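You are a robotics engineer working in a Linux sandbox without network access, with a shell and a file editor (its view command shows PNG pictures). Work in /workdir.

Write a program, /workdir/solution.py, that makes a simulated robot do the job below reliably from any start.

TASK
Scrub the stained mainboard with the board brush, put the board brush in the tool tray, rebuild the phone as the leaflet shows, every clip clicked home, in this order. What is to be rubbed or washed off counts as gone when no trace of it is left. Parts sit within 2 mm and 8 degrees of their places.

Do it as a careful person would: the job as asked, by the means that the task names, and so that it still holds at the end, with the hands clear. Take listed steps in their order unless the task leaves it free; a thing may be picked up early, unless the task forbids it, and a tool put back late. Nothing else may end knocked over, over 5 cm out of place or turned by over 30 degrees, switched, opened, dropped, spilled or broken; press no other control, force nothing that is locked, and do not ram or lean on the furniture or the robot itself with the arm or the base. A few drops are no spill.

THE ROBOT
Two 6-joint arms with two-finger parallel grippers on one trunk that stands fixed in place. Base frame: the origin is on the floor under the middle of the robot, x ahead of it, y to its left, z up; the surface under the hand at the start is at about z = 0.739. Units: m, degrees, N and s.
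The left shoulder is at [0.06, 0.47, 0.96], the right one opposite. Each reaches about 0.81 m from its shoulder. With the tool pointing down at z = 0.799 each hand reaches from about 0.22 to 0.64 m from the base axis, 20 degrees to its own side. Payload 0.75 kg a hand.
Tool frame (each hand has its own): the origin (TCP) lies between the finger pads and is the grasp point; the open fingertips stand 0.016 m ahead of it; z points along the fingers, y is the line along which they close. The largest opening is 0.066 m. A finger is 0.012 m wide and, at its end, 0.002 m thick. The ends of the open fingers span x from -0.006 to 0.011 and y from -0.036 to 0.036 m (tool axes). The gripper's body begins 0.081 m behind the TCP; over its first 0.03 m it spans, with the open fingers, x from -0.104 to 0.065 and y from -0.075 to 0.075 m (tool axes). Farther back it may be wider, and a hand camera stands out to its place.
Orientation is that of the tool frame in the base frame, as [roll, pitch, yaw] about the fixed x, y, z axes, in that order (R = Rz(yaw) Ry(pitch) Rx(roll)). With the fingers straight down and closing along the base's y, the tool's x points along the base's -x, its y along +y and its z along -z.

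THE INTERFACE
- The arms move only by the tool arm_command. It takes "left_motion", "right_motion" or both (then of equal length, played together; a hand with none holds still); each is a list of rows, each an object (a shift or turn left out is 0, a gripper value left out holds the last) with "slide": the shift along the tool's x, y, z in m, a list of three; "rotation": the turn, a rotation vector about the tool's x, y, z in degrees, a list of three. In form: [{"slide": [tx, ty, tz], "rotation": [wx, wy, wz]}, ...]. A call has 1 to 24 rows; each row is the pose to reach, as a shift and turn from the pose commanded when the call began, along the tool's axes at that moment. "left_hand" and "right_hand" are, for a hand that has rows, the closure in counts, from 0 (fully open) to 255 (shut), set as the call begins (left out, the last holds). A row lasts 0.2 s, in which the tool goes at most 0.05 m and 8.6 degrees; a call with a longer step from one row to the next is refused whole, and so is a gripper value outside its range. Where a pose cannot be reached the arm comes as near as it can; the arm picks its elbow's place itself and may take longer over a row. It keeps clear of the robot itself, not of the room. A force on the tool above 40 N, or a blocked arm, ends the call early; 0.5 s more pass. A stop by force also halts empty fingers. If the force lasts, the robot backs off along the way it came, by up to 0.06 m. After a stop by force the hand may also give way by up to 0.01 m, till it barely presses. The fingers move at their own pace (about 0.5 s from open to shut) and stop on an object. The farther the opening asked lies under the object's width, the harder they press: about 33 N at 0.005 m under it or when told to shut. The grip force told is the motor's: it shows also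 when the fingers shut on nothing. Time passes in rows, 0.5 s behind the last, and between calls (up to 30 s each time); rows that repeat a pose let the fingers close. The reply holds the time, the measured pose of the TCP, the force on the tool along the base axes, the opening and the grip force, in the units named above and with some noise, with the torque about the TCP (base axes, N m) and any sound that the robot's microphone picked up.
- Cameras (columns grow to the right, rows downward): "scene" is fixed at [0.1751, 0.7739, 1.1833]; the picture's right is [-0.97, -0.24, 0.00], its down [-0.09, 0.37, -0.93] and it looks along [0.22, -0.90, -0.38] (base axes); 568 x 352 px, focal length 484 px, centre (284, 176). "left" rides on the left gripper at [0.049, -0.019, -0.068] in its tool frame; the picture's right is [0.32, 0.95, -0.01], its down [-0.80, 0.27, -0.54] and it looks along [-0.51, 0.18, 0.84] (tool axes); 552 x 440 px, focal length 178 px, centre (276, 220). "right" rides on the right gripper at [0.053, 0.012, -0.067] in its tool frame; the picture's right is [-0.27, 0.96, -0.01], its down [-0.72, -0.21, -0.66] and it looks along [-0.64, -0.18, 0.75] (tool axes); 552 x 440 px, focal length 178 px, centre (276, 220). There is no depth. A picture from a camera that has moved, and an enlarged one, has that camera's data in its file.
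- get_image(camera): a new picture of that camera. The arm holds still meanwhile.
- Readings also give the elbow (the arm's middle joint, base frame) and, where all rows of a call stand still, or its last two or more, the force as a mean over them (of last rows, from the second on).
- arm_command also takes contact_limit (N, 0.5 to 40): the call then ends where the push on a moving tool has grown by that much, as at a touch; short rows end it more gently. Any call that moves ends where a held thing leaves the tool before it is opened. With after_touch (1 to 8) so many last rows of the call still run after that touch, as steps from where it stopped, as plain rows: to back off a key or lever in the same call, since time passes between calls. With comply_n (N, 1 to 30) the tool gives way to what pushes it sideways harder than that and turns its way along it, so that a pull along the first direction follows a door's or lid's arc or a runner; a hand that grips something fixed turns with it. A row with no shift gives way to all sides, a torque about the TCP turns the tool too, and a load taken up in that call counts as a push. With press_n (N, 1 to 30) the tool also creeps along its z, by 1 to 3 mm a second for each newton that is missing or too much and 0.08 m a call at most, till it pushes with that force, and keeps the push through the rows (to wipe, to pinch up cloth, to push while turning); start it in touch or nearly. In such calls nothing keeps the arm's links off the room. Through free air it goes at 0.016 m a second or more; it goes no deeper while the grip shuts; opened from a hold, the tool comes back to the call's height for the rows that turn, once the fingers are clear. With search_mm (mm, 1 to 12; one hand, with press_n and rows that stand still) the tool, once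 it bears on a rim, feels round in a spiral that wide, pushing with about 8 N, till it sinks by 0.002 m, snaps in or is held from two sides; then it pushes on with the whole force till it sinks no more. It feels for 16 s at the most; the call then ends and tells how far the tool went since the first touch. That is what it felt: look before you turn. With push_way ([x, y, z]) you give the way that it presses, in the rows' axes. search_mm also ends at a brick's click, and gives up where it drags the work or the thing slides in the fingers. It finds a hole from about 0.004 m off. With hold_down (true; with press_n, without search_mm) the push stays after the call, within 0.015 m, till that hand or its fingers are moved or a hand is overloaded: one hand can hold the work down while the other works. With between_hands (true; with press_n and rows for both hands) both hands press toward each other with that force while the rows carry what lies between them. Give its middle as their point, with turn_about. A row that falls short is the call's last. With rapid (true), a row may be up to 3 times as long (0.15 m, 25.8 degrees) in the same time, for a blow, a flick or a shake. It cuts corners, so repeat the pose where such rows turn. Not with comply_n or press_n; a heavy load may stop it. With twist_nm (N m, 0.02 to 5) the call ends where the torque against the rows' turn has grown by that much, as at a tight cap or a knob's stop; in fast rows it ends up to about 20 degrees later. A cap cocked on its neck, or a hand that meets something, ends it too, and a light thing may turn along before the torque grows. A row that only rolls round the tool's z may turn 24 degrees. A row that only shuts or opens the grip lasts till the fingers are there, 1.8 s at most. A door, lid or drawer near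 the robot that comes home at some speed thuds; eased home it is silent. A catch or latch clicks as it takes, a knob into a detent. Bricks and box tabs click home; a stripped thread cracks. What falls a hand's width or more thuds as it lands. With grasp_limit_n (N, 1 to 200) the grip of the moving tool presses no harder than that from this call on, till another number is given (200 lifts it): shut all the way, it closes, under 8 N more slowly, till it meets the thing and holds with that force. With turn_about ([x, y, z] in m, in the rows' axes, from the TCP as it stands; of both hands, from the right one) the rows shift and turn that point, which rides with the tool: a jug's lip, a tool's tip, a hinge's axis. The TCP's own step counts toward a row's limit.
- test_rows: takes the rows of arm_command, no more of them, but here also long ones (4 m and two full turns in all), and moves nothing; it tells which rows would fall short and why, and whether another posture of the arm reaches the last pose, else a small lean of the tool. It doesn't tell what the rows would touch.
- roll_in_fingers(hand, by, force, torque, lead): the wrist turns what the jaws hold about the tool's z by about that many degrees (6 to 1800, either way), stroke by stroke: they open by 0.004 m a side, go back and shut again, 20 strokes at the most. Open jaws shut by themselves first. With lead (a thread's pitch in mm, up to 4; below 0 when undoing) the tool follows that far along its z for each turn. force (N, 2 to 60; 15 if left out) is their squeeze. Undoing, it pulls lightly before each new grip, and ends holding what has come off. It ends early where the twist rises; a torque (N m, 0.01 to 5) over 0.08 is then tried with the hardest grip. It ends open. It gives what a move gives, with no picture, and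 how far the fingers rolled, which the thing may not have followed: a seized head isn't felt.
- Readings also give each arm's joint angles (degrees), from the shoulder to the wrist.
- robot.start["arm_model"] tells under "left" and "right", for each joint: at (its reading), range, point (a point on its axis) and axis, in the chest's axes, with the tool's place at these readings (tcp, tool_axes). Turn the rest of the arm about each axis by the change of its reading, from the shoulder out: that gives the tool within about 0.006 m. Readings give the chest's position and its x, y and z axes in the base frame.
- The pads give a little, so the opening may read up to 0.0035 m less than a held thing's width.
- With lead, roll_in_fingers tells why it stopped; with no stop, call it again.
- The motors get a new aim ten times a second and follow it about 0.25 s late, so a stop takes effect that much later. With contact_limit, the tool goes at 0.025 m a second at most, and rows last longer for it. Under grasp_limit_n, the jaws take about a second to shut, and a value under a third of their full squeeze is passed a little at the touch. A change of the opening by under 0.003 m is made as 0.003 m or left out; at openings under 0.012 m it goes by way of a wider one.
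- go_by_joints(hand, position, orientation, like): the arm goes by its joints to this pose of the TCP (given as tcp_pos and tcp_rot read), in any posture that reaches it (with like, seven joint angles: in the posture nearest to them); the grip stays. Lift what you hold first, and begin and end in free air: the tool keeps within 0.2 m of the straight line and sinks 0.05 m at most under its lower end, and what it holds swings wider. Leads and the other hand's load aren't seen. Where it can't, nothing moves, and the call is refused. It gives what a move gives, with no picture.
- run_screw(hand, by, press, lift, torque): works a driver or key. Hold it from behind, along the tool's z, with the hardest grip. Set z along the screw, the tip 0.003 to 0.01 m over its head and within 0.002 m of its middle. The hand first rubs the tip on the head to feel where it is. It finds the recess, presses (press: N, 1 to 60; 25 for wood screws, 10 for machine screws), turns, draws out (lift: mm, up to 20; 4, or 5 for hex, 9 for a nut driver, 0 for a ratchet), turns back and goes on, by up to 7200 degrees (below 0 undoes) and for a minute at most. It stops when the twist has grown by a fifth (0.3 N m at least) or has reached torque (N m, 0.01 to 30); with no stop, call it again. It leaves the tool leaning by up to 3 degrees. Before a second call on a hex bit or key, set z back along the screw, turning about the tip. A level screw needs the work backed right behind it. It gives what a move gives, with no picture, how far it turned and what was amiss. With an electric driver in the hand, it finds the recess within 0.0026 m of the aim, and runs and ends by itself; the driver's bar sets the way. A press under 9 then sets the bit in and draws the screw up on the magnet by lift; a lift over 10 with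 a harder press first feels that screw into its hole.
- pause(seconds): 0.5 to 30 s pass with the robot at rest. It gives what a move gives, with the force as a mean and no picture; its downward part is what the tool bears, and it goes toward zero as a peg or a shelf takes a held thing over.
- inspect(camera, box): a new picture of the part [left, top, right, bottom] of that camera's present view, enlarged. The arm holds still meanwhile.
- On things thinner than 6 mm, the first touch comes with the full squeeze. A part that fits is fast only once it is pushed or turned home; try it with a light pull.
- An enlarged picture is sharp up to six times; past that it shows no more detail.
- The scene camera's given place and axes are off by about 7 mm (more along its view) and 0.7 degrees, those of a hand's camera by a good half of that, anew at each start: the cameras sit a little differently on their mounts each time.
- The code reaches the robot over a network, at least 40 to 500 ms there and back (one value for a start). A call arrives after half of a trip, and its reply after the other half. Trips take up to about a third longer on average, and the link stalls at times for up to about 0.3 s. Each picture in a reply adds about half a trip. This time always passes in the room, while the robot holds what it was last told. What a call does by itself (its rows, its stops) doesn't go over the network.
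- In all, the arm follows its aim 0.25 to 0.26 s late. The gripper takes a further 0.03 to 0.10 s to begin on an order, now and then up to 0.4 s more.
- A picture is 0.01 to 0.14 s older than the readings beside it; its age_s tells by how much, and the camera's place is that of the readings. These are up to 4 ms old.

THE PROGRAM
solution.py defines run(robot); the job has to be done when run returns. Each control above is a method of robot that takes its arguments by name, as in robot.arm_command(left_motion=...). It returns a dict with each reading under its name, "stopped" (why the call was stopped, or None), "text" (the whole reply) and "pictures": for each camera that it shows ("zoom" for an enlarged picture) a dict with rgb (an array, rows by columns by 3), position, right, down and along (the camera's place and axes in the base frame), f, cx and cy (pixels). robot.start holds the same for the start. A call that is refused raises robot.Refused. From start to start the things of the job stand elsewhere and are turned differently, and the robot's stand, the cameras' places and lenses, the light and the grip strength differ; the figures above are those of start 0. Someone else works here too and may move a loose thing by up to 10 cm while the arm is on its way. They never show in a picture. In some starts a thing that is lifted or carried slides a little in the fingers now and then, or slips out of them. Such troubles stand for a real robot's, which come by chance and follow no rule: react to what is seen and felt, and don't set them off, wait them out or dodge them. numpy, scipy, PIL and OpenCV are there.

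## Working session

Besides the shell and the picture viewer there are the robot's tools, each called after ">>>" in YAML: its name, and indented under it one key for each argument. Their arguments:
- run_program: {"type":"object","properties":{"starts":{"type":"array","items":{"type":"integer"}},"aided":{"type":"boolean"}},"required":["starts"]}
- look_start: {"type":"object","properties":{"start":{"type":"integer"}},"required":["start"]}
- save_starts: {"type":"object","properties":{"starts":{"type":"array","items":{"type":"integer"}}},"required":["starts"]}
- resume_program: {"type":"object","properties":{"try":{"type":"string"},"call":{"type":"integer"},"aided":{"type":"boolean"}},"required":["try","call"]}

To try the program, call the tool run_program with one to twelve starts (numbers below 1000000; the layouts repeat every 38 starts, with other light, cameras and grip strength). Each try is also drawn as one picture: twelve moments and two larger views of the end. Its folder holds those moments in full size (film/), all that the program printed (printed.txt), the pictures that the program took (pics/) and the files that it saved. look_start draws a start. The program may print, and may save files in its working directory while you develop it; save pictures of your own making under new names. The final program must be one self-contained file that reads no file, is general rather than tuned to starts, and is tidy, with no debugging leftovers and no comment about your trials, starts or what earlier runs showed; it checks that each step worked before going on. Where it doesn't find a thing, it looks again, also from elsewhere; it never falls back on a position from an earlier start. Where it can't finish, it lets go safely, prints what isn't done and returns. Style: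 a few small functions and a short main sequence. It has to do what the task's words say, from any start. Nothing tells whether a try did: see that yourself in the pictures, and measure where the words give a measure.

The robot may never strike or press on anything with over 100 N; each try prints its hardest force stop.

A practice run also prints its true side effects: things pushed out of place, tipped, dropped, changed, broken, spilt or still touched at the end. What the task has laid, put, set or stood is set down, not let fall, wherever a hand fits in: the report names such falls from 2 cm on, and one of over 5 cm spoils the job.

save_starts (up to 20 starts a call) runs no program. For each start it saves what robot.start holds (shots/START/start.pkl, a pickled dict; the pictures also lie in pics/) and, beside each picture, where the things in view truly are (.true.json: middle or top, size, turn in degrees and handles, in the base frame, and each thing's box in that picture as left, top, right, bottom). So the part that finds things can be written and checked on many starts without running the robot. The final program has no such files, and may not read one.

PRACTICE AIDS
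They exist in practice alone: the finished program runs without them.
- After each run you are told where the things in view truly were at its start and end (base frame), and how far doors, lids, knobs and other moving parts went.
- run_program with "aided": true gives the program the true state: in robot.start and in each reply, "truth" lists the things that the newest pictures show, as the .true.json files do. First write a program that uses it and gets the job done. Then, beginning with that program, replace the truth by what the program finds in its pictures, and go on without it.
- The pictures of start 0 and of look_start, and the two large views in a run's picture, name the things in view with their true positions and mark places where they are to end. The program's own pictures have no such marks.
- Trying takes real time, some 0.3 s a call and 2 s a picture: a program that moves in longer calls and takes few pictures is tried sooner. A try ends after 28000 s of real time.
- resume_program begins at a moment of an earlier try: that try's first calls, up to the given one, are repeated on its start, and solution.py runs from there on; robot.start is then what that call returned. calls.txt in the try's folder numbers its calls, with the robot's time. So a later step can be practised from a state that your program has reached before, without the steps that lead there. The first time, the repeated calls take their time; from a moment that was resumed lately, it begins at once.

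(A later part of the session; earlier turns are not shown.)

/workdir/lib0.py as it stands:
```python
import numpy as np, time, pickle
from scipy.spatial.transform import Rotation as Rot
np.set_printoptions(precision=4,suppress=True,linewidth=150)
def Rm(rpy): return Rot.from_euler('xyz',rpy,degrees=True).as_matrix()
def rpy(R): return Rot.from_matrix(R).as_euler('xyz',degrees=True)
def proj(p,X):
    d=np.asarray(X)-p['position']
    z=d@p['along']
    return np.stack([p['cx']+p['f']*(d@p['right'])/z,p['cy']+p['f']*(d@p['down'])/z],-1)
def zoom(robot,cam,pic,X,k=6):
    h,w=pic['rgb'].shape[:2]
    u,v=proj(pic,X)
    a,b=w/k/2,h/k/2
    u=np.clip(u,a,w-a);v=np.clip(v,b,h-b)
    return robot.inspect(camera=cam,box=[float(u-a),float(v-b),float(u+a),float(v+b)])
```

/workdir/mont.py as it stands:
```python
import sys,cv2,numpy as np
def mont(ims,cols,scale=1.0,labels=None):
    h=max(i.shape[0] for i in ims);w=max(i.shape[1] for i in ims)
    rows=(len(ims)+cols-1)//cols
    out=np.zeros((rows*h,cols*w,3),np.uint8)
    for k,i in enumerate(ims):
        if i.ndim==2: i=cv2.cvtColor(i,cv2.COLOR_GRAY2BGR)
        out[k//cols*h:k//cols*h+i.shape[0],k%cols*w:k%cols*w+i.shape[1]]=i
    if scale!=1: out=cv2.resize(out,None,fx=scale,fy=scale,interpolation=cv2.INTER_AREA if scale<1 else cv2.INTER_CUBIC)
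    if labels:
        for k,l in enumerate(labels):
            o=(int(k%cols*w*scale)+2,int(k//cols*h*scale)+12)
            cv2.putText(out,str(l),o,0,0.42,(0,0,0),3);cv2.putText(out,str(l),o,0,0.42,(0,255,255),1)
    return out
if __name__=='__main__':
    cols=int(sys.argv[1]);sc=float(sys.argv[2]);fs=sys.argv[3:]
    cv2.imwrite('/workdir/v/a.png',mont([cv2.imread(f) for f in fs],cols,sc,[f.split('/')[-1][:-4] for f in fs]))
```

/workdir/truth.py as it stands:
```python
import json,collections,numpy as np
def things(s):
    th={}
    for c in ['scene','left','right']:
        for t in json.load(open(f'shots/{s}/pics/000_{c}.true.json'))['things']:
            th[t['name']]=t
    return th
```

View /workdir/v/a.png

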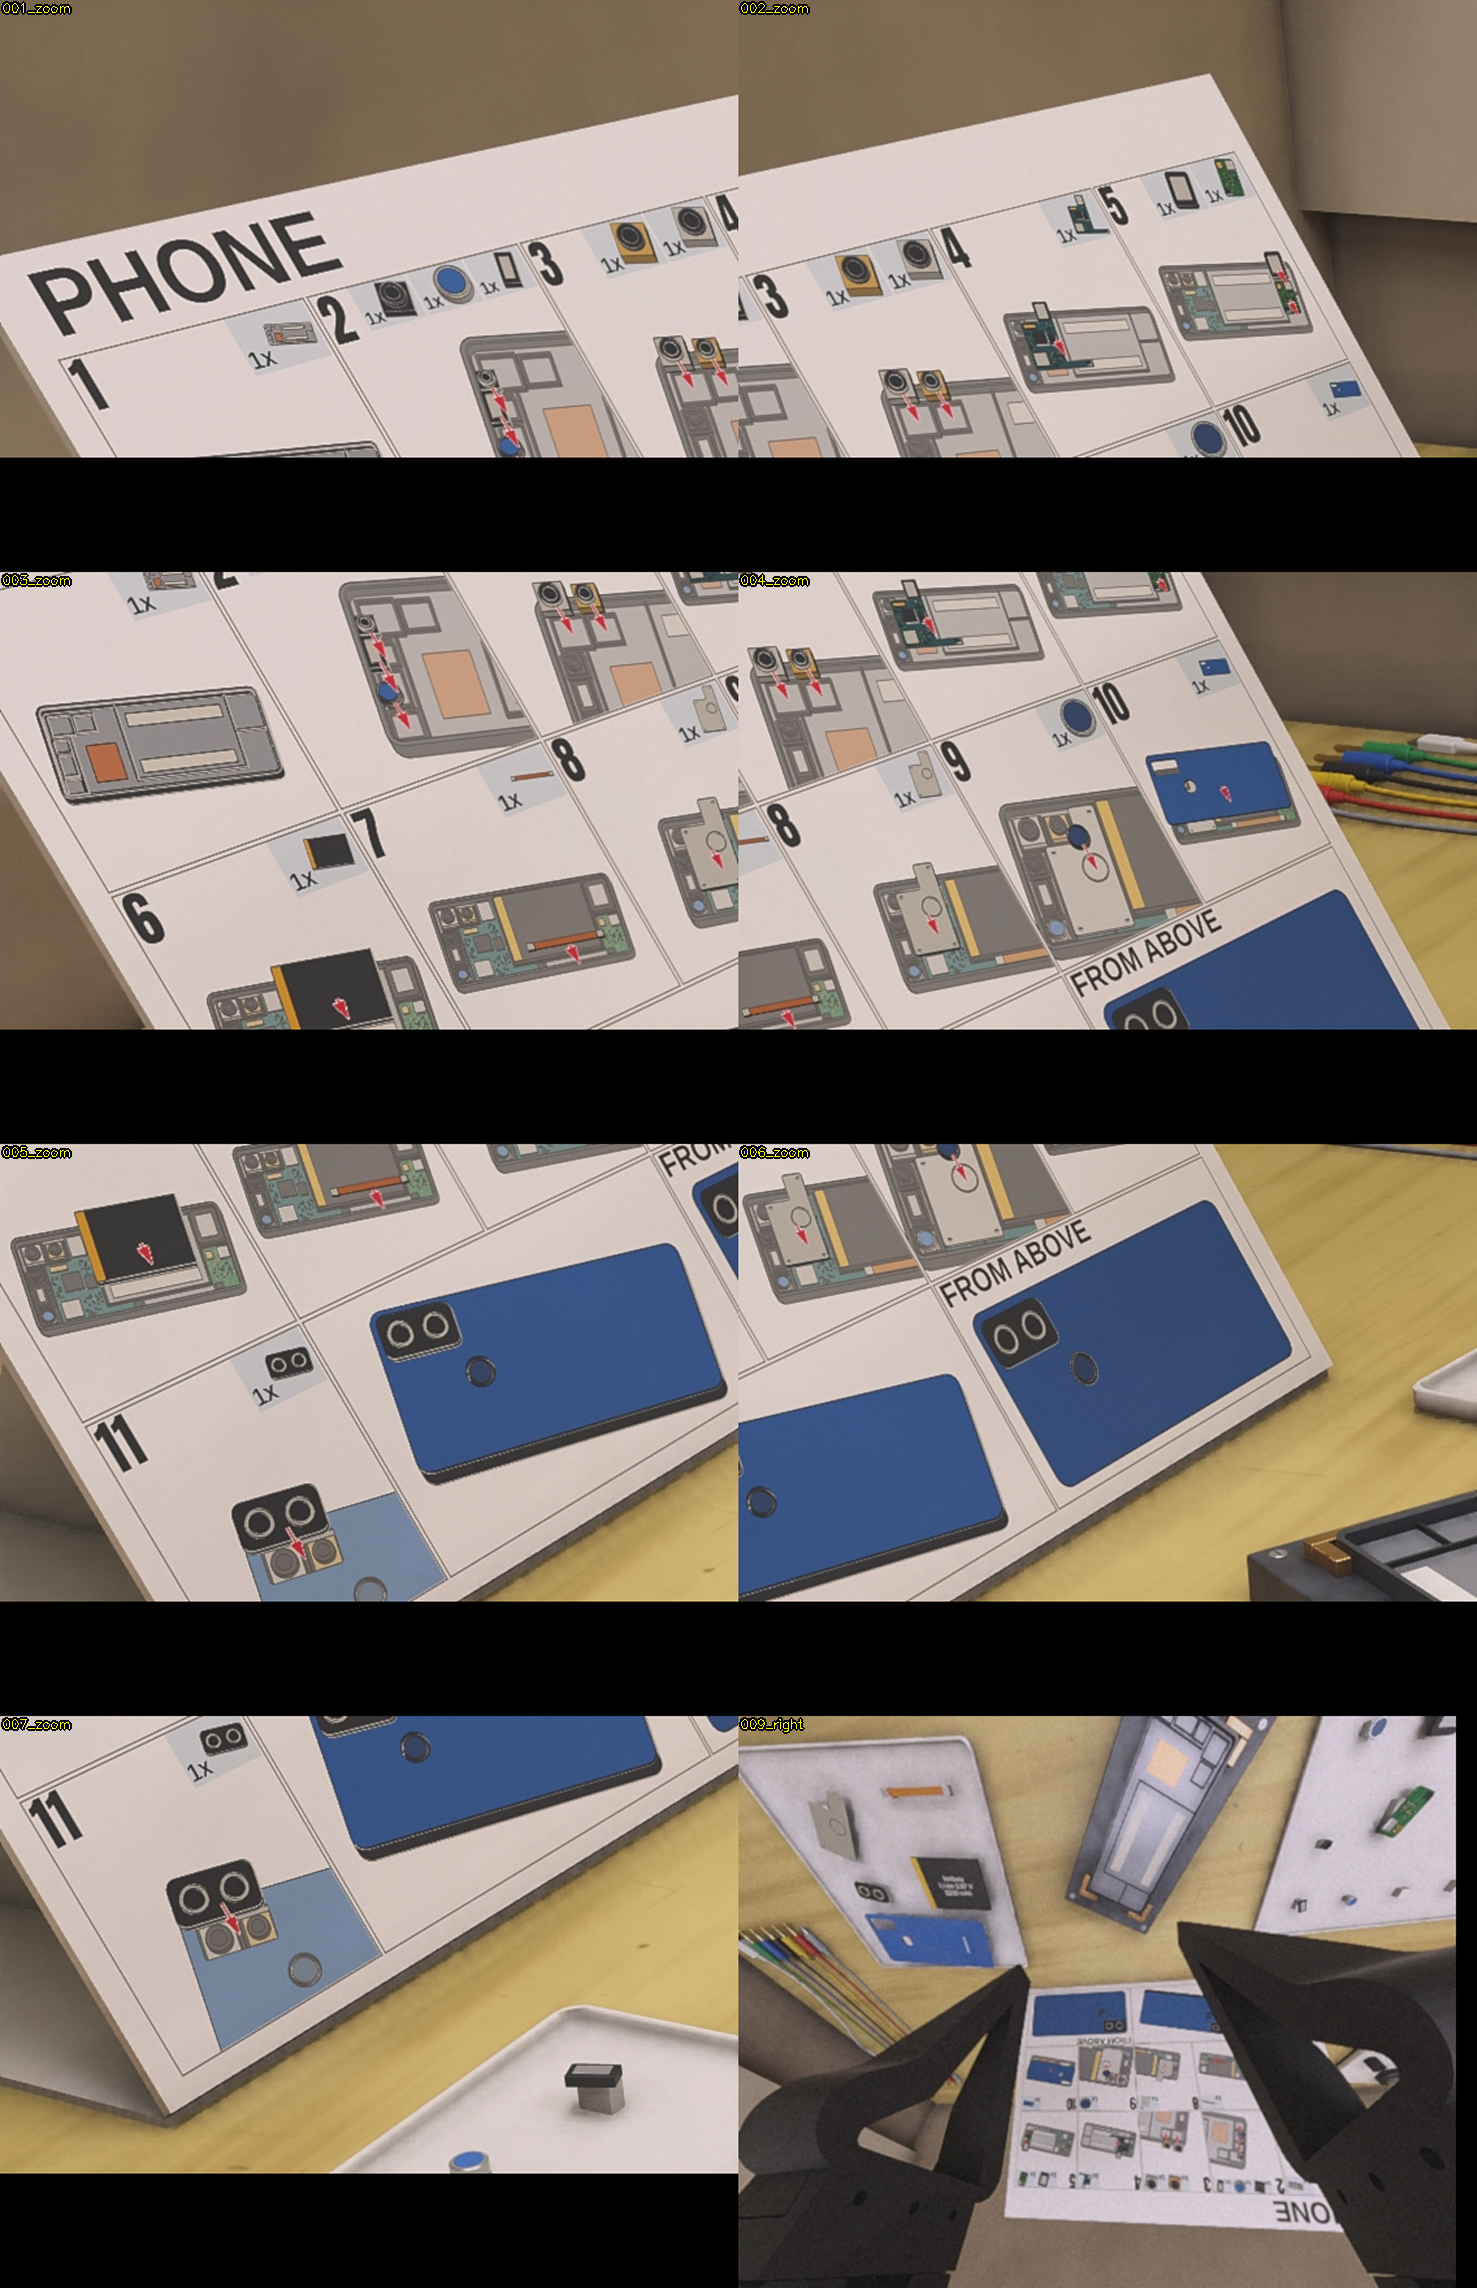

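```bash
cd /workdir; cat >> lib0.py <<'E'
class Arm:
    def __init__(s,robot,side):
        s.robot=robot;s.side=side;s.take(robot.start)
    def take(s,r):
        s.r=r
        if s.side+'_tcp_pos' in r:
            s.p=np.array(r[s.side+'_tcp_pos']);s.R=Rm(r[s.side+'_tcp_rot']);s.F=np.array(r[s.side+'_contact_force']);s.q=np.array(r[s.side+'_joint angles']);s.open=r[s.side+'_opening']
        return r
    def rel(s,dp,dR=np.eye(3),step=0.04,hold=0,grip=None,**kw):
        t=s.R.T@np.asarray(dp,float);w=s.R.T@Rot.from_matrix(dR).as_rotvec(degrees=True)
        n=int(max(1,np.ceil(np.linalg.norm(t)/step),np.ceil(np.linalg.norm(w)/8)))
        rows=[{'slide':list(t*min(k,n)/n),'rotation':list(w*min(k,n)/n)} for k in range(1,n+1+hold)]
        kw[s.side+'_motion']=rows[:24]
        if grip is not None: kw[s.side+'_hand']=int(round(255*(1-grip/0.066)))
        return s.take(s.robot.arm_command(**kw))
    def go(s,p,R=None,n=2,**kw):
        if R is None: R=s.R
        for i in range(n):
            r=s.rel(np.asarray(p)-s.p,R@s.R.T,**kw)
        return r
    def pic(s):
        r=s.robot.get_image(camera=s.side);s.truth={t['name']:t for t in r.get('truth',[])}
        return r['pictures'][s.side]
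def down(yaw): return Rm([180,0,180+yaw])
E
cat lib0.py > solution.py; cat >> solution.py <<'E'
def run(robot):
    T={t['name']:t for t in robot.start['truth']}
    T['coin motor']={'centre':[0.607, 0.138, 0.754]};T['selfie camera']={'centre':[0.539, 0.094, 0.754]}
    L=Arm(robot,'left');R=Arm(robot,'right')
    for A,names in ((R,['flat battery','link ribbon','board shield','camera bezel','back cover']),(L,['stained mainboard','charging board','loudspeaker','fingerprint sensor','selfie camera','earpiece','coin motor','main camera','wide camera','board brush','phone frame'])):
      for n in names:
        c=np.array(T[n]['centre'])
        t=time.time()
        r=A.go(c+[0.03,0,0.05],down(0))
        print(n,A.p-c,rpy(A.R),A.F,list(r['pictures']),time.time()-t,r['time_s'])
        p=A.pic()
        sz=max(T[n].get('size',[0.01]))
        zoom(robot,A.side,p,c,np.clip(0.2/(sz+0.02),1.5,6))
    print(r['text'])
E
```

```text
(no output)
```

>>> run_program:
  starts: [0]
  aided: true

```text
start 0: the program ran to its end; ended at 37 s after 64 calls; force stops 0; side effects: none; picture: runs/006_start0/film.png
truly, at the start (base frame, m): board brush middle [0.334, 0.058, 0.747], turned -104.0 degrees; stained mainboard middle [0.502, 0.229, 0.754], turned -98.0 degrees; tool tray top [0.283, -0.249, 0.743], turned -96.0 degrees; earpiece middle [0.599, 0.087, 0.754], turned 102.0 degrees; charging board middle [0.53, 0.153, 0.754], turned -121.0 degrees; flat battery middle [0.47, -0.299, 0.754], turned 73.0 degrees; main camera middle [0.381, 0.182, 0.742], turned 140.0 degrees; wide camera middle [0.459, 0.216, 0.746], turned -111.0 degrees; loudspeaker middle [0.468, 0.155, 0.754], turned 76.0 degrees; link ribbon middle [0.391, -0.28, 0.753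], turned -104.0 degrees; board shield middle [0.387, -0.385, 0.753], turned 49.0 degrees; fingerprint sensor middle [0.463, 0.106, 0.753], turned 73.0 degrees; back cover middle [0.525, -0.374, 0.756], turned 71.0 degrees; camera bezel middle [0.451, -0.403, 0.753], turned -118.0 degrees; phone frame middle [0.477, -0.075, 0.764], turned -39.0 degrees; phone jig middle [0.477, -0.075, 0.752], turned -39.0 degrees
truly, at the end (base frame, m): board brush middle [0.334, 0.058, 0.747], turned -104.0 degrees; stained mainboard middle [0.502, 0.229, 0.754], turned -98.0 degrees; tool tray top [0.283, -0.249, 0.743], turned -96.0 degrees; earpiece middle [0.599, 0.087, 0.754], turned 102.0 degrees; coin motor middle [0.607, 0.138, 0.754], turned -77.0 degrees; charging board middle [0.53, 0.153, 0.754], turned -121.0 degrees; flat battery middle [0.47, -0.299, 0.754], turned 73.0 degrees; main camera middle [0.381, 0.182, 0.742], turned 140.0 degrees; wide camera middle [0.459, 0.216, 0.746], turned -111.0 degrees; selfie camera middle [0.539, 0.094, 0.754], turned 64.0 degrees; loudspeaker middle [0.468, 0.155, 0.754], turned 76.0 degrees; link ribbon middle [0.391, -0.28, 0.753], turned -104.0 degrees; back cover middle [0.525, -0.374, 0.756], turned 71.0 degrees; phone frame middle [0.477, -0.075, 0.764], turned -39.0 degrees; phone jig middle [0.477, -0.075, 0.752], turned -39.0 degrees; large parts tray middle [0.458, -0.352, 0.748], turned -104.0 degrees
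2
link ribbon [0.0313 0.0008 0.0505] [-179.7    0.1 -179.9] [ 9.   3.3 -4. ] [] 1.1310477256774902 5.6
board shield [0.028  0.0004 0.0508] [ 179.8   -0.1 -179.8] [-1.4  0.2 -1.4] [] 1.1438813209533691 8.0
camera bezel [ 0.031  -0.0012  0.0509] [-179.7    0.1 -179.9] [-9.7 -1.5  2.3] [] 0.9184079170227051 9.9
back cover [ 0.0321 -0.0009  0.0505] [179.9   0.  179.8] [-13.1  -2.6   2.8] [] 0.9666945934295654 11.9
stained mainboard [ 0.0321 -0.0026  0.0511] [-179.8    0.2  179.7] [-6.   2.3  2.5] [] 1.493622064590454 15.2
charging board [ 0.03   -0.001   0.0492] [179.9  -0.1 179.9] [-20.   12.3   1.3] [] 1.0548796653747559 17.3
loudspeaker [0.0299 0.0031 0.0492] [ 179.9    0.  -179.8] [14.1 -9.7 -3.9] [] 1.0115582942962646 19.3
fingerprint sensor [ 0.0277 -0.0014  0.0504] [179.9   0.  179.9] [-15.4  11.3   1.9] [] 0.8979902267456055 21.3
selfie camera [-0.0024  0.0047  0.0494] [-179.9    0.2 -179.6] [-10.7   8.8   2.6] [] 1.0543339252471924 23.3
earpiece [-0.0632  0.0126  0.0373] [ 179.8    0.1 -179.7] [ 14.1 -10.6  -3.3] [] 0.913078784942627 25.1
coin motor [-0.0668 -0.0361  0.048 ] [-179.9    0.5 -179.8] [-10.2   6.5   1.4] [] 0.9240434169769287 26.9
main camera [ 0.0301 -0.0005  0.0492] [180.    0.1 179.8] [ 9.7 -7.1 -4.5] [] 1.6311776638031006 29.7
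wide camera [ 0.0287 -0.002   0.0497] [179.9   0.  179.9] [-11.9   5.6   1.6] [] 1.0890421867370605 31.9
board brush [0.0335 0.0027 0.0487] [ 180.     0.3 -179.6] [-7.1 11.2  2.6] [] 1.2807343006134033 34.5
phone frame [-0.0474  0.0688  0.0414] [-179.9    0.  -179.8] [-10.2  13.    1.2] [] 1.0998423099517822 36.9
time_s: 36.9
left_tcp_pos: [0.4296, -0.0062, 0.8054]
left_tcp_rot: [-179.9, 0.0, -179.8]
left_contact_force: [-10.2, 13.0, 1.2]
left_moment: [-0.08, -0.12, 0.13]
left_opening: 0.066
left_finger_force: 0.1
left_joint angles: [52.2, 70.5, 0.0, 19.3, 0.1, 90.2, 52.3]
left_elbow: [0.2459, 0.2309, 1.0039]
left hand out of reach, approached as far as the arm can: row 1 (row 1: joint 2 at its end (1 is at the shoulder); short by 0.035 m and 0.0 degrees)
right_tcp_pos: [0.5572, -0.3739, 0.8066]
right_tcp_rot: [179.8, 0.0, 179.9]
right_contact_force: [-10.1, -2.3, 1.4]
right_moment: [-0.04, -0.03, 0.09]
right_opening: 0.066
right_finger_force: 0.0
right_joint angles: [10.9, 41.0, 0.0, 77.1, 0.2, 61.9, 10.8]
right_elbow: [0.2972, -0.424, 1.1477]
left joints allow a turn about the tool's z of: [220.0, -120.0]
chest position: [-0.0001, 0.0001, 0.9602]
chest axes: [[1.0, 0.0, 0.0], [0.0, 1.0, 0.0], [0.0, 0.0, 1.0]]
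```

```bash
cd /workdir; python3 mont.py 4 0.9 runs/006_start0/pics/*_zoom.png
```

```text
(no output)
```

View /workdir/v/a.png

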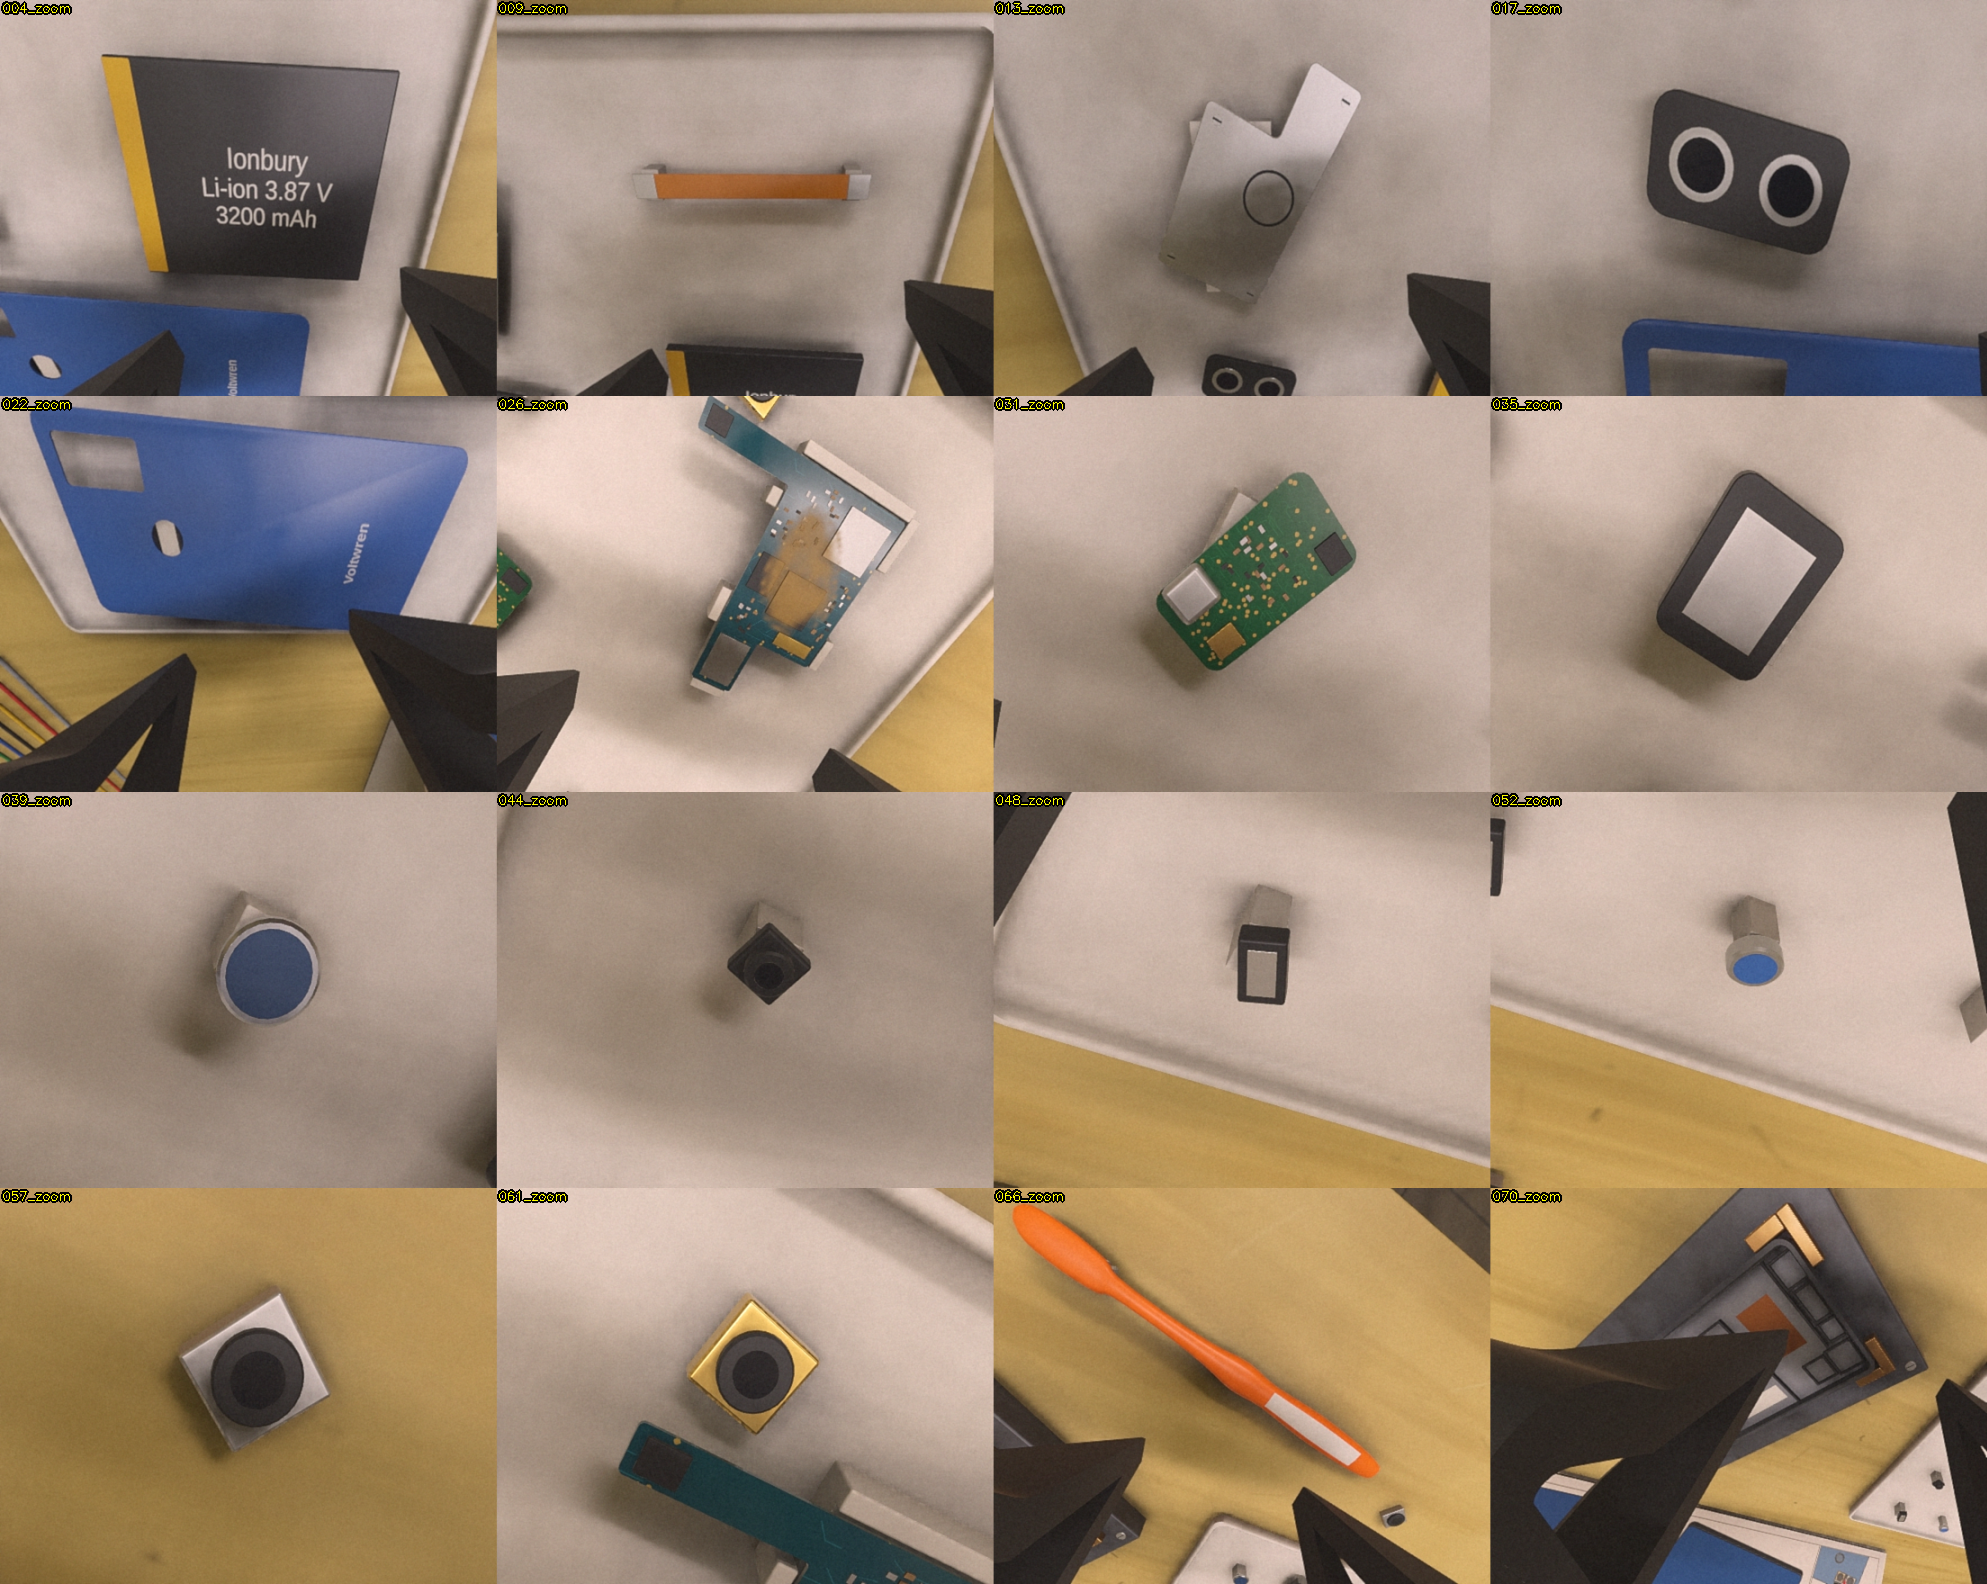

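```bash
cd /workdir
python3 -c "
from truth import *
np.set_printoptions(precision=3,suppress=True,linewidth=170)
def loc(t,ref):
    a=np.radians(ref['yaw']);d=np.array(t['centre'])-ref['centre']
    return [d[0]*np.cos(a)+d[1]*np.sin(a),-d[0]*np.sin(a)+d[1]*np.cos(a),d[2],(t['yaw']-ref['yaw']+90)%180-90]
D=collections.defaultdict(list)
for s in range(38):
    T=things(s)
    if 'small parts tray' in T:
        for n in ['stained mainboard','charging board','loudspeaker','fingerprint sensor','selfie camera','earpiece','coin motor']:
            if n in T: D[n].append(loc(T[n],T['small parts tray']))
for n,l in D.items(): print(n,np.mean(l,0),np.min(l,0),np.max(l,0))
for n in ['board brush','tool tray','small parts tray','back cover','flat battery','phone jig']:
    print(n,set(tuple(things(s)[n]['size']) for s in range(38) if n in things(s)))
import pickle
Ls=np.array([0.06,0.47]);Rs=np.array([0.06,-0.47])
for s in range(38):
    T=things(s);d=pickle.load(open(f'shots/{s}/start.pkl','rb'))
    mb=T['stained mainboard'];a=np.radians(mb['yaw']);R=np.array([[np.cos(a),-np.sin(a)],[np.sin(a),np.cos(a)]])
    ear=np.array(mb['centre'][:2])+R@(np.mean(D['earpiece'],0)[:2]-np.mean(D['stained mainboard'],0)[:2])
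    f=T.get('phone frame',T.get('phone jig'))
    o=''
    if f:
        a=np.radians(f['yaw']);u=np.array([np.cos(a),np.sin(a)]);c=np.array(f['centre'][:2])
        o='yaw %4d top L %.3f R %.3f  bot L %.3f R %.3f'%(f['yaw'],*[np.linalg.norm(c+k*u*0.065-S) for k in (-1,1) for S in (Ls,Rs)])
    b=T['board brush']
    print(s,'ear L %.3f R %.3f'%(np.linalg.norm(ear-Ls),np.linalg.norm(ear-Rs)),o,'brush L %.2f R %.2f'%tuple(np.linalg.norm(b['centre'][:2]-S) for S in (Ls,Rs)),b['yaw'],b['tilt'],'mb R %.2f'%np.linalg.norm(mb['centre'][:2]-Rs),'tray L %.2f'%np.linalg.norm(T['tool tray'].get('top',T['tool tray'].get('centre'))[:2]-Ls),d['arm_model']['left']['point'][1][:2])
"
```

```text
stained mainboard [-0.05  -0.045  0.007  0.   ] [-0.05  -0.046  0.007 -1.   ] [-0.049 -0.044  0.008  1.   ]
charging board [ 0.025 -0.005  0.007 -2.   ] [  0.019  -0.01    0.007 -26.   ] [ 0.03  -0.001  0.008 24.   ]
loudspeaker [ 0.026 -0.068  0.008  2.091] [  0.021  -0.073   0.007 -29.   ] [ 0.03  -0.065  0.008 27.   ]
fingerprint sensor [ 0.08  -0.068  0.006  1.176] [  0.077  -0.071   0.006 -17.   ] [ 0.084 -0.065  0.007 21.   ]
earpiece [ 0.081  0.071  0.007 -3.333] [ 0.08   0.069  0.007 -5.   ] [0.082 0.073 0.008 0.   ]
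coin motor [ 0.083  0.009  0.007 -5.   ] [  0.083   0.009   0.007 -12.   ] [0.083 0.009 0.007 2.   ]
board brush {(0.179, 0.015, 0.016)}
tool tray {(0.237, 0.067, 0.019), (0.223, 0.057), (0.238, 0.067, 0.021), (0.248, 0.055), (0.222, 0.06, 0.021), (0.224, 0.069, 0.021), (0.241, 0.062, 0.019), (0.247, 0.061, 0.021), (0.224, 0.058), (0.228, 0.062, 0.019), (0.229, 0.06), (0.237, 0.065, 0.019), (0.246, 0.067, 0.019), (0.237, 0.057), (0.217, 0.066, 0.02), (0.222, 0.061, 0.019), (0.227, 0.06, 0.019), (0.213, 0.061), (0.25, 0.07, 0.019), (0.241, 0.061, 0.021), (0.243, 0.07, 0.021), (0.253, 0.066, 0.021), (0.223, 0.069, 0.02), (0.234, 0.062, 0.019), (0.223, 0.07, 0.021), (0.228, 0.065, 0.021), (0.244, 0.064, 0.02), (0.23, 0.057), (0.227, 0.064, 0.022), (0.217, 0.067, 0.019), (0.248, 0.06), (0.24, 0.067, 0.021), (0.251, 0.062, 0.021), (0.224, 0.067, 0.019), (0.226, 0.056), (0.23, 0.066, 0.021), (0.225, 0.066, 0.02)}
small parts tray {(0.24, 0.22, 0.015)}
back cover {(0.15, 0.068, 0.002)}
flat battery {(0.074, 0.055, 0.005)}
phone jig {(0.194, 0.11, 0.026)}
0 ear L 0.663 R 0.772 yaw  -39 top L 0.623 R 0.569  bot L 0.750 R 0.586 brush L 0.49 R 0.59 -104.0 0 mb R 0.83 tray L 0.75 [0.06, 0.47]
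1 ear L 0.615 R 0.781 yaw  -80 top L 0.623 R 0.645  bot L 0.735 R 0.573 brush L 0.47 R 0.57 -92.0 0 mb R 0.82 tray L 0.71 [0.06, 0.47]
2 ear L 0.704 R 0.641 yaw  -54 top L 0.719 R 0.474  bot L 0.848 R 0.479 brush L 0.56 R 0.52 -95.0 0 mb R 0.70 tray L 0.84 [0.06, 0.47]
3 ear L 0.626 R 0.796 yaw -144 top L 0.695 R 0.691  bot L 0.682 R 0.562 brush L 0.50 R 0.61 -96.0 0 mb R 0.85 tray L 0.71 [0.06, 0.47]
4 ear L 0.625 R 0.875 yaw -111 top L 0.651 R 0.743  bot L 0.700 R 0.625 brush L 0.48 R 0.71 -89.0 0 mb R 0.91 tray L 0.70 [0.06, 0.47]
5 ear L 0.679 R 0.816 yaw  -47 top L 0.646 R 0.623  bot L 0.776 R 0.628 brush L 0.51 R 0.64 -105.0 0 mb R 0.88 tray L 0.70 [0.06, 0.47]
6 ear L 0.538 R 0.867 yaw  -78 top L 0.548 R 0.711  bot L 0.657 R 0.630 brush L 0.39 R 0.68 -87.0 0 mb R 0.86 tray L 0.68 [0.06, 0.47]
7 ear L 0.664 R 0.753 yaw  -88 top L 0.646 R 0.603  bot L 0.754 R 0.519 brush L 0.47 R 0.59 -95.0 0 mb R 0.80 tray L 0.74 [0.06, 0.47]
8 ear L 0.576 R 0.832 yaw  -89 top L 0.588 R 0.686  bot L 0.686 R 0.591 brush L 0.45 R 0.63 -83.0 0 mb R 0.85 tray L 0.69 [0.06, 0.47]
9 ear L 0.595 R 0.779 yaw  -74 top L 0.613 R 0.632  bot L 0.732 R 0.570 brush L 0.50 R 0.58 -60.0 0 mb R 0.80 tray L 0.76 [0.06, 0.47]
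10 ear L 0.637 R 0.804 yaw  -80 top L 0.621 R 0.645  bot L 0.733 R 0.572 brush L 0.45 R 0.64 -90.0 0 mb R 0.84 tray L 0.70 [0.06, 0.47]
11 ear L 0.602 R 0.834 yaw  -84 top L 0.604 R 0.672  bot L 0.709 R 0.589 brush L 0.45 R 0.69 -94.0 0 mb R 0.87 tray L 0.67 [0.06, 0.47]
12 ear L 0.702 R 0.868 yaw  -83 top L 0.671 R 0.705  bot L 0.773 R 0.634 brush L 0.54 R 0.66 -98.0 0 mb R 0.89 tray L 0.75 [0.06, 0.47]
13 ear L 0.645 R 0.747 yaw -151 top L 0.700 R 0.621  bot L 0.684 R 0.495 brush L 0.48 R 0.61 -79.0 0 mb R 0.80 tray L 0.74 [0.06, 0.47]
14 ear L 0.663 R 0.809 yaw  -74 top L 0.666 R 0.651  bot L 0.783 R 0.599 brush L 0.52 R 0.61 -95.0 0 mb R 0.83 tray L 0.74 [0.06, 0.47]
15 ear L 0.560 R 0.803  brush L 0.48 R 0.57 -82.0 0 mb R 0.81 tray L 0.71 [0.06, 0.47]
16 ear L 0.635 R 0.867 yaw -101 top L 0.639 R 0.732  bot L 0.709 R 0.625 brush L 0.50 R 0.65 -90.0 0 mb R 0.90 tray L 0.69 [0.06, 0.47]
17 ear L 0.552 R 0.844 yaw -101 top L 0.612 R 0.731  bot L 0.683 R 0.621 brush L 0.47 R 0.61 -81.0 0 mb R 0.85 tray L 0.72 [0.06, 0.47]
18 ear L 0.551 R 0.746 yaw -116 top L 0.682 R 0.673  bot L 0.734 R 0.553 brush L 0.58 R 0.51 -66.0 0 mb R 0.70 tray L 0.84 [0.06, 0.47]
19 ear L 0.557 R 0.843 yaw  -41 top L 0.574 R 0.668  bot L 0.703 R 0.672 brush L 0.46 R 0.64 -76.0 0 mb R 0.86 tray L 0.70 [0.06, 0.47]
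20 ear L 0.549 R 0.793  brush L 0.48 R 0.57 -102.0 0 mb R 0.82 tray L 0.70 [0.06, 0.47]
21 ear L 0.608 R 0.794 yaw  -99 top L 0.665 R 0.675  bot L 0.747 R 0.575 brush L 0.53 R 0.57 -80.0 0 mb R 0.81 tray L 0.76 [0.06, 0.47]
22 ear L 0.672 R 0.746 yaw  -64 top L 0.647 R 0.565  bot L 0.775 R 0.532 brush L 0.54 R 0.58 -105.0 0 mb R 0.79 tray L 0.78 [0.06, 0.47]
23 ear L 0.491 R 0.858  brush L 0.40 R 0.64 -79.0 0 mb R 0.88 tray L 0.65 [0.06, 0.47]
24 ear L 0.583 R 0.748 yaw  -87 top L 0.625 R 0.613  bot L 0.733 R 0.527 brush L 0.45 R 0.57 -80.0 0 mb R 0.77 tray L 0.75 [0.06, 0.47]
25 ear L 0.559 R 0.840 yaw  -99 top L 0.595 R 0.722  bot L 0.671 R 0.614 brush L 0.46 R 0.64 -71.0 0 mb R 0.87 tray L 0.70 [0.06, 0.47]
26 ear L 0.635 R 0.685 yaw  -91 top L 0.660 R 0.537  bot L 0.770 R 0.449 brush L 0.56 R 0.50 -89.0 0 mb R 0.74 tray L 0.77 [0.06, 0.47]
27 ear L 0.600 R 0.745 yaw  -95 top L 0.627 R 0.613  bot L 0.725 R 0.514 brush L 0.46 R 0.58 -94.0 0 mb R 0.80 tray L 0.70 [0.06, 0.47]
28 ear L 0.621 R 0.808 yaw -108 top L 0.646 R 0.681  bot L 0.712 R 0.566 brush L 0.49 R 0.61 -124.0 0 mb R 0.85 tray L 0.72 [0.06, 0.47]
29 ear L 0.696 R 0.820 yaw -137 top L 0.752 R 0.703  bot L 0.753 R 0.574 brush L 0.52 R 0.57 -89.0 0 mb R 0.84 tray L 0.80 [0.06, 0.47]
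30 ear L 0.541 R 0.874  brush L 0.43 R 0.65 -86.0 0 mb R 0.88 tray L 0.71 [0.06, 0.47]
31 ear L 0.598 R 0.900 yaw  -97 top L 0.610 R 0.772  bot L 0.681 R 0.667 brush L 0.41 R 0.69 -85.0 0 mb R 0.93 tray L 0.65 [0.06, 0.47]
32 ear L 0.533 R 0.858 yaw -135 top L 0.604 R 0.735  bot L 0.604 R 0.605 brush L 0.40 R 0.67 -99.0 0 mb R 0.90 tray L 0.65 [0.06, 0.47]
33 ear L 0.597 R 0.895 yaw  -76 top L 0.590 R 0.743  bot L 0.696 R 0.673 brush L 0.46 R 0.70 -88.0 0 mb R 0.92 tray L 0.69 [0.06, 0.47]
34 ear L 0.684 R 0.741 yaw -103 top L 0.656 R 0.584  bot L 0.745 R 0.477 brush L 0.50 R 0.57 -101.0 0 mb R 0.79 tray L 0.73 [0.06, 0.47]
35 ear L 0.692 R 0.684 yaw  -88 top L 0.672 R 0.509  bot L 0.787 R 0.428 brush L 0.55 R 0.49 -112.0 0 mb R 0.74 tray L 0.79 [0.06, 0.47]
36 ear L 0.517 R 0.883 yaw -105 top L 0.548 R 0.740  bot L 0.611 R 0.620 brush L 0.40 R 0.65 -71.0 0 mb R 0.92 tray L 0.63 [0.06, 0.47]
37 ear L 0.656 R 0.747 yaw -126 top L 0.675 R 0.606  bot L 0.718 R 0.478 brush L 0.49 R 0.58 -109.0 0 mb R 0.81 tray L 0.71 [0.06, 0.47]
```

```bash
cd /workdir; python3 -c "import torch" ; python3 -c "import numba"; python3 -c "import matplotlib"; which gcc
cat >> lib0.py <<'E'
LOG=[]
def keep(tag,A,pic):
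    LOG.append(dict(tag=tag,side=A.side,p=A.p,R=A.R,q=A.q,F=A.F,open=A.open,pic=pic))
def dump(name): pickle.dump(LOG,open(name,'wb'))
def aim(yaw,tilt): return down(yaw)@Rot.from_euler('y',tilt,degrees=True).as_matrix()
E
cat lib0.py > solution.py; cat >> solution.py <<'E'
def run(robot):
    import os
    print(os.getcwd())
    T={t['name']:t for t in robot.start['truth']}
    R=Arm(robot,'right');L=Arm(robot,'left')
    L.go([0.35,0.35,1.0])
    c=np.array(T['phone frame']['centre'])
    for i,(yaw,tilt,off,h) in enumerate([(0,0,0.06,0.07),(0,-25,0.0,0.07),(0,25,0.1,0.07),(90,0,0.02,0.09),(90,-25,-0.03,0.07),(150,0,0.01,0.06),(180,-20,0.0,0.06),(45,0,0.02,0.06),(-45,0,0.02,0.06),(-90,-15,-0.01,0.07)]):
        a=np.radians(yaw);u=np.array([np.cos(a),np.sin(a),0])
        r=R.go(c+u*off+[0,0,h],aim(yaw,tilt))
        R.take(robot.pause(seconds=0.5))
        print(i,R.p-c,rpy(R.R),R.q)
        p=R.pic();keep((i,'full'),R,p)
        a=np.radians(T['phone frame']['yaw']);ux=np.array([np.cos(a),np.sin(a),0]);uy=np.array([-np.sin(a),np.cos(a),0])
        for x in (-0.06,0,0.06):
            for y in (-0.022,0.022):
                X=c+x*ux+y*uy
                d=(X-p['position'])@p['along']
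                keep((i,x,y),R,zoom(robot,'right',p,X,min(6,d/0.035))['pictures']['zoom'])
    dump('frame35.pkl')
E
```

```text
Traceback (most recent call last):
  File "<string>", line 1, in <module>
    import torch
ModuleNotFoundError: No module named 'torch'
Traceback (most recent call last):
  File "<string>", line 1, in <module>
    import numba
ModuleNotFoundError: No module named 'numba'
Traceback (most recent call last):
  File "<string>", line 1, in <module>
    import matplotlib
ModuleNotFoundError: No module named 'matplotlib'
which: no gcc in (/usr/local/sbin:/usr/local/bin:/usr/sbin:/usr/bin:/sbin:/bin)
```

>>> run_program:
  starts: [35]
  aided: true

```text
start 35: the program ran to its end; ended at 80 s after 102 calls; force stops 0; side effects: none; picture: runs/007_start35/film.png
truly, at the start (base frame, m): board brush middle [0.285, -0.037, 0.74], turned -112.0 degrees; stained mainboard middle [0.471, 0.143, 0.746], turned -100.0 degrees; tool tray top [0.224, -0.307, 0.736], turned -99.0 degrees; earpiece middle [0.561, -0.005, 0.747], turned -100.0 degrees; charging board middle [0.497, 0.065, 0.747], turned 86.0 degrees; flat battery middle [0.386, -0.388, 0.747], turned -96.0 degrees; wide camera middle [0.465, 0.001, 0.739], turned 36.0 degrees; loudspeaker middle [0.434, 0.07, 0.747], turned -116.0 degrees; link ribbon middle [0.305, -0.376, 0.746], turned 84.0 degrees; board shield middle [0.321, -0.494, 0.746], turned 62.0 degrees; fingerprint sensor middle [0.429, 0.016, 0.746], turned 88.0 degrees; back cover middle [0.457, -0.449, 0.749], turned 76.0 degrees; camera bezel middle [0.387, -0.5, 0.746], turned 77.0 degrees; small parts tray middle [0.507, 0.086, 0.739], turned -100.0 degrees; phone frame middle [0.414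, -0.167, 0.756], turned -88.0 degrees; phone jig middle [0.414, -0.167, 0.745], turned -88.0 degrees
truly, at the end (base frame, m): board brush middle [0.285, -0.037, 0.74], turned -112.0 degrees; stained mainboard middle [0.471, 0.143, 0.746], turned -100.0 degrees; earpiece middle [0.561, -0.005, 0.747], turned -100.0 degrees; charging board middle [0.497, 0.065, 0.747], turned 86.0 degrees; flat battery middle [0.386, -0.388, 0.747], turned -96.0 degrees; main camera middle [0.511, -0.146, 0.735], turned 139.0 degrees; wide camera middle [0.465, 0.001, 0.739], turned 36.0 degrees; loudspeaker middle [0.434, 0.07, 0.747], turned -116.0 degrees; link ribbon middle [0.305, -0.376, 0.746], turned 84.0 degrees; board shield middle [0.321, -0.494, 0.746], turned 62.0 degrees; fingerprint sensor middle [0.429, 0.016, 0.746], turned 88.0 degrees; back cover middle [0.457, -0.449, 0.749], turned 76.0 degrees; camera bezel middle [0.387, -0.5, 0.746], turned 77.0 degrees; phone frame middle [0.414, -0.167, 0.756], turned -88.0 degrees; phone jig middle [0.414, -0.167, 0.745], turned -88.0 degrees; tool tray middle [0.224, -0.307, 0.742], turned -99.0 degrees
/workdir/runs/007_start35
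0 [0.0598 0.0017 0.0697] [ 179.9    0.1 -179.8] [36.3 40.5  0.  73.8  0.1 65.5 36.1]
1 [ 0.0017 -0.0018  0.0702] [-179.8   25.6 -180. ] [ 48.2  25.    0.  106.8 -33.9  35.5  74. ]
2 [0.091  0.0024 0.0727] [ 179.4  -22.2 -179.4] [ 30.3  71.3   0.   16.1  12.2 111.4  32.3]
3 [-0.0003  0.0197  0.0903] [-179.7    0.1  -89.9] [ 42.5  32.3   0.   84.7  -0.2  62.8 -47.5]
4 [-0.0015 -0.028   0.0711] [180.   25.4 -89.4] [ 28.2  24.5   0.  107.6  35.1  41.2 -87.9]
5 [-0.0089  0.003   0.0596] [179.8  -0.3 -29.7] [  41.7   32.5    0.    91.    -0.4   56.6 -108.4]
6 [0.0019 0.0023 0.0603] [-179.8   19.9    0.2] [  35.7   44.1    0.    71.5   11.7   80.8 -148. ]
7 [0.0133 0.0122 0.0563] [ 179.9   -0.4 -135.3] [40.6 36.8  0.  83.8  0.1 59.9 -4.1]
8 [ 0.0143 -0.0156  0.0596] [179.8  -0.1 134.5] [37.9 33.3  0.  89.6  0.2 56.9 83.3]
9 [0.0019 0.0095 0.0712] [180.   15.4  90. ] [ 45.8  40.4   0.   75.3 -11.   75.7 139.5]
```

```bash
cd /workdir; python3 -c "
import pickle,cv2
from mont import *
L=pickle.load(open('runs/007_start35/frame35.pkl','rb'))
S=[l for l in L if l['tag'][0]==1]+[l for l in L if l['tag'] in ((3,-0.06,0.022),(5,-0.06,-0.022))]
cv2.imwrite('v/a.png',mont([l['pic']['rgb'][...,::-1] for l in S],3,1,[l['tag'] for l in S]))
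"
```

```text
(no output)
```

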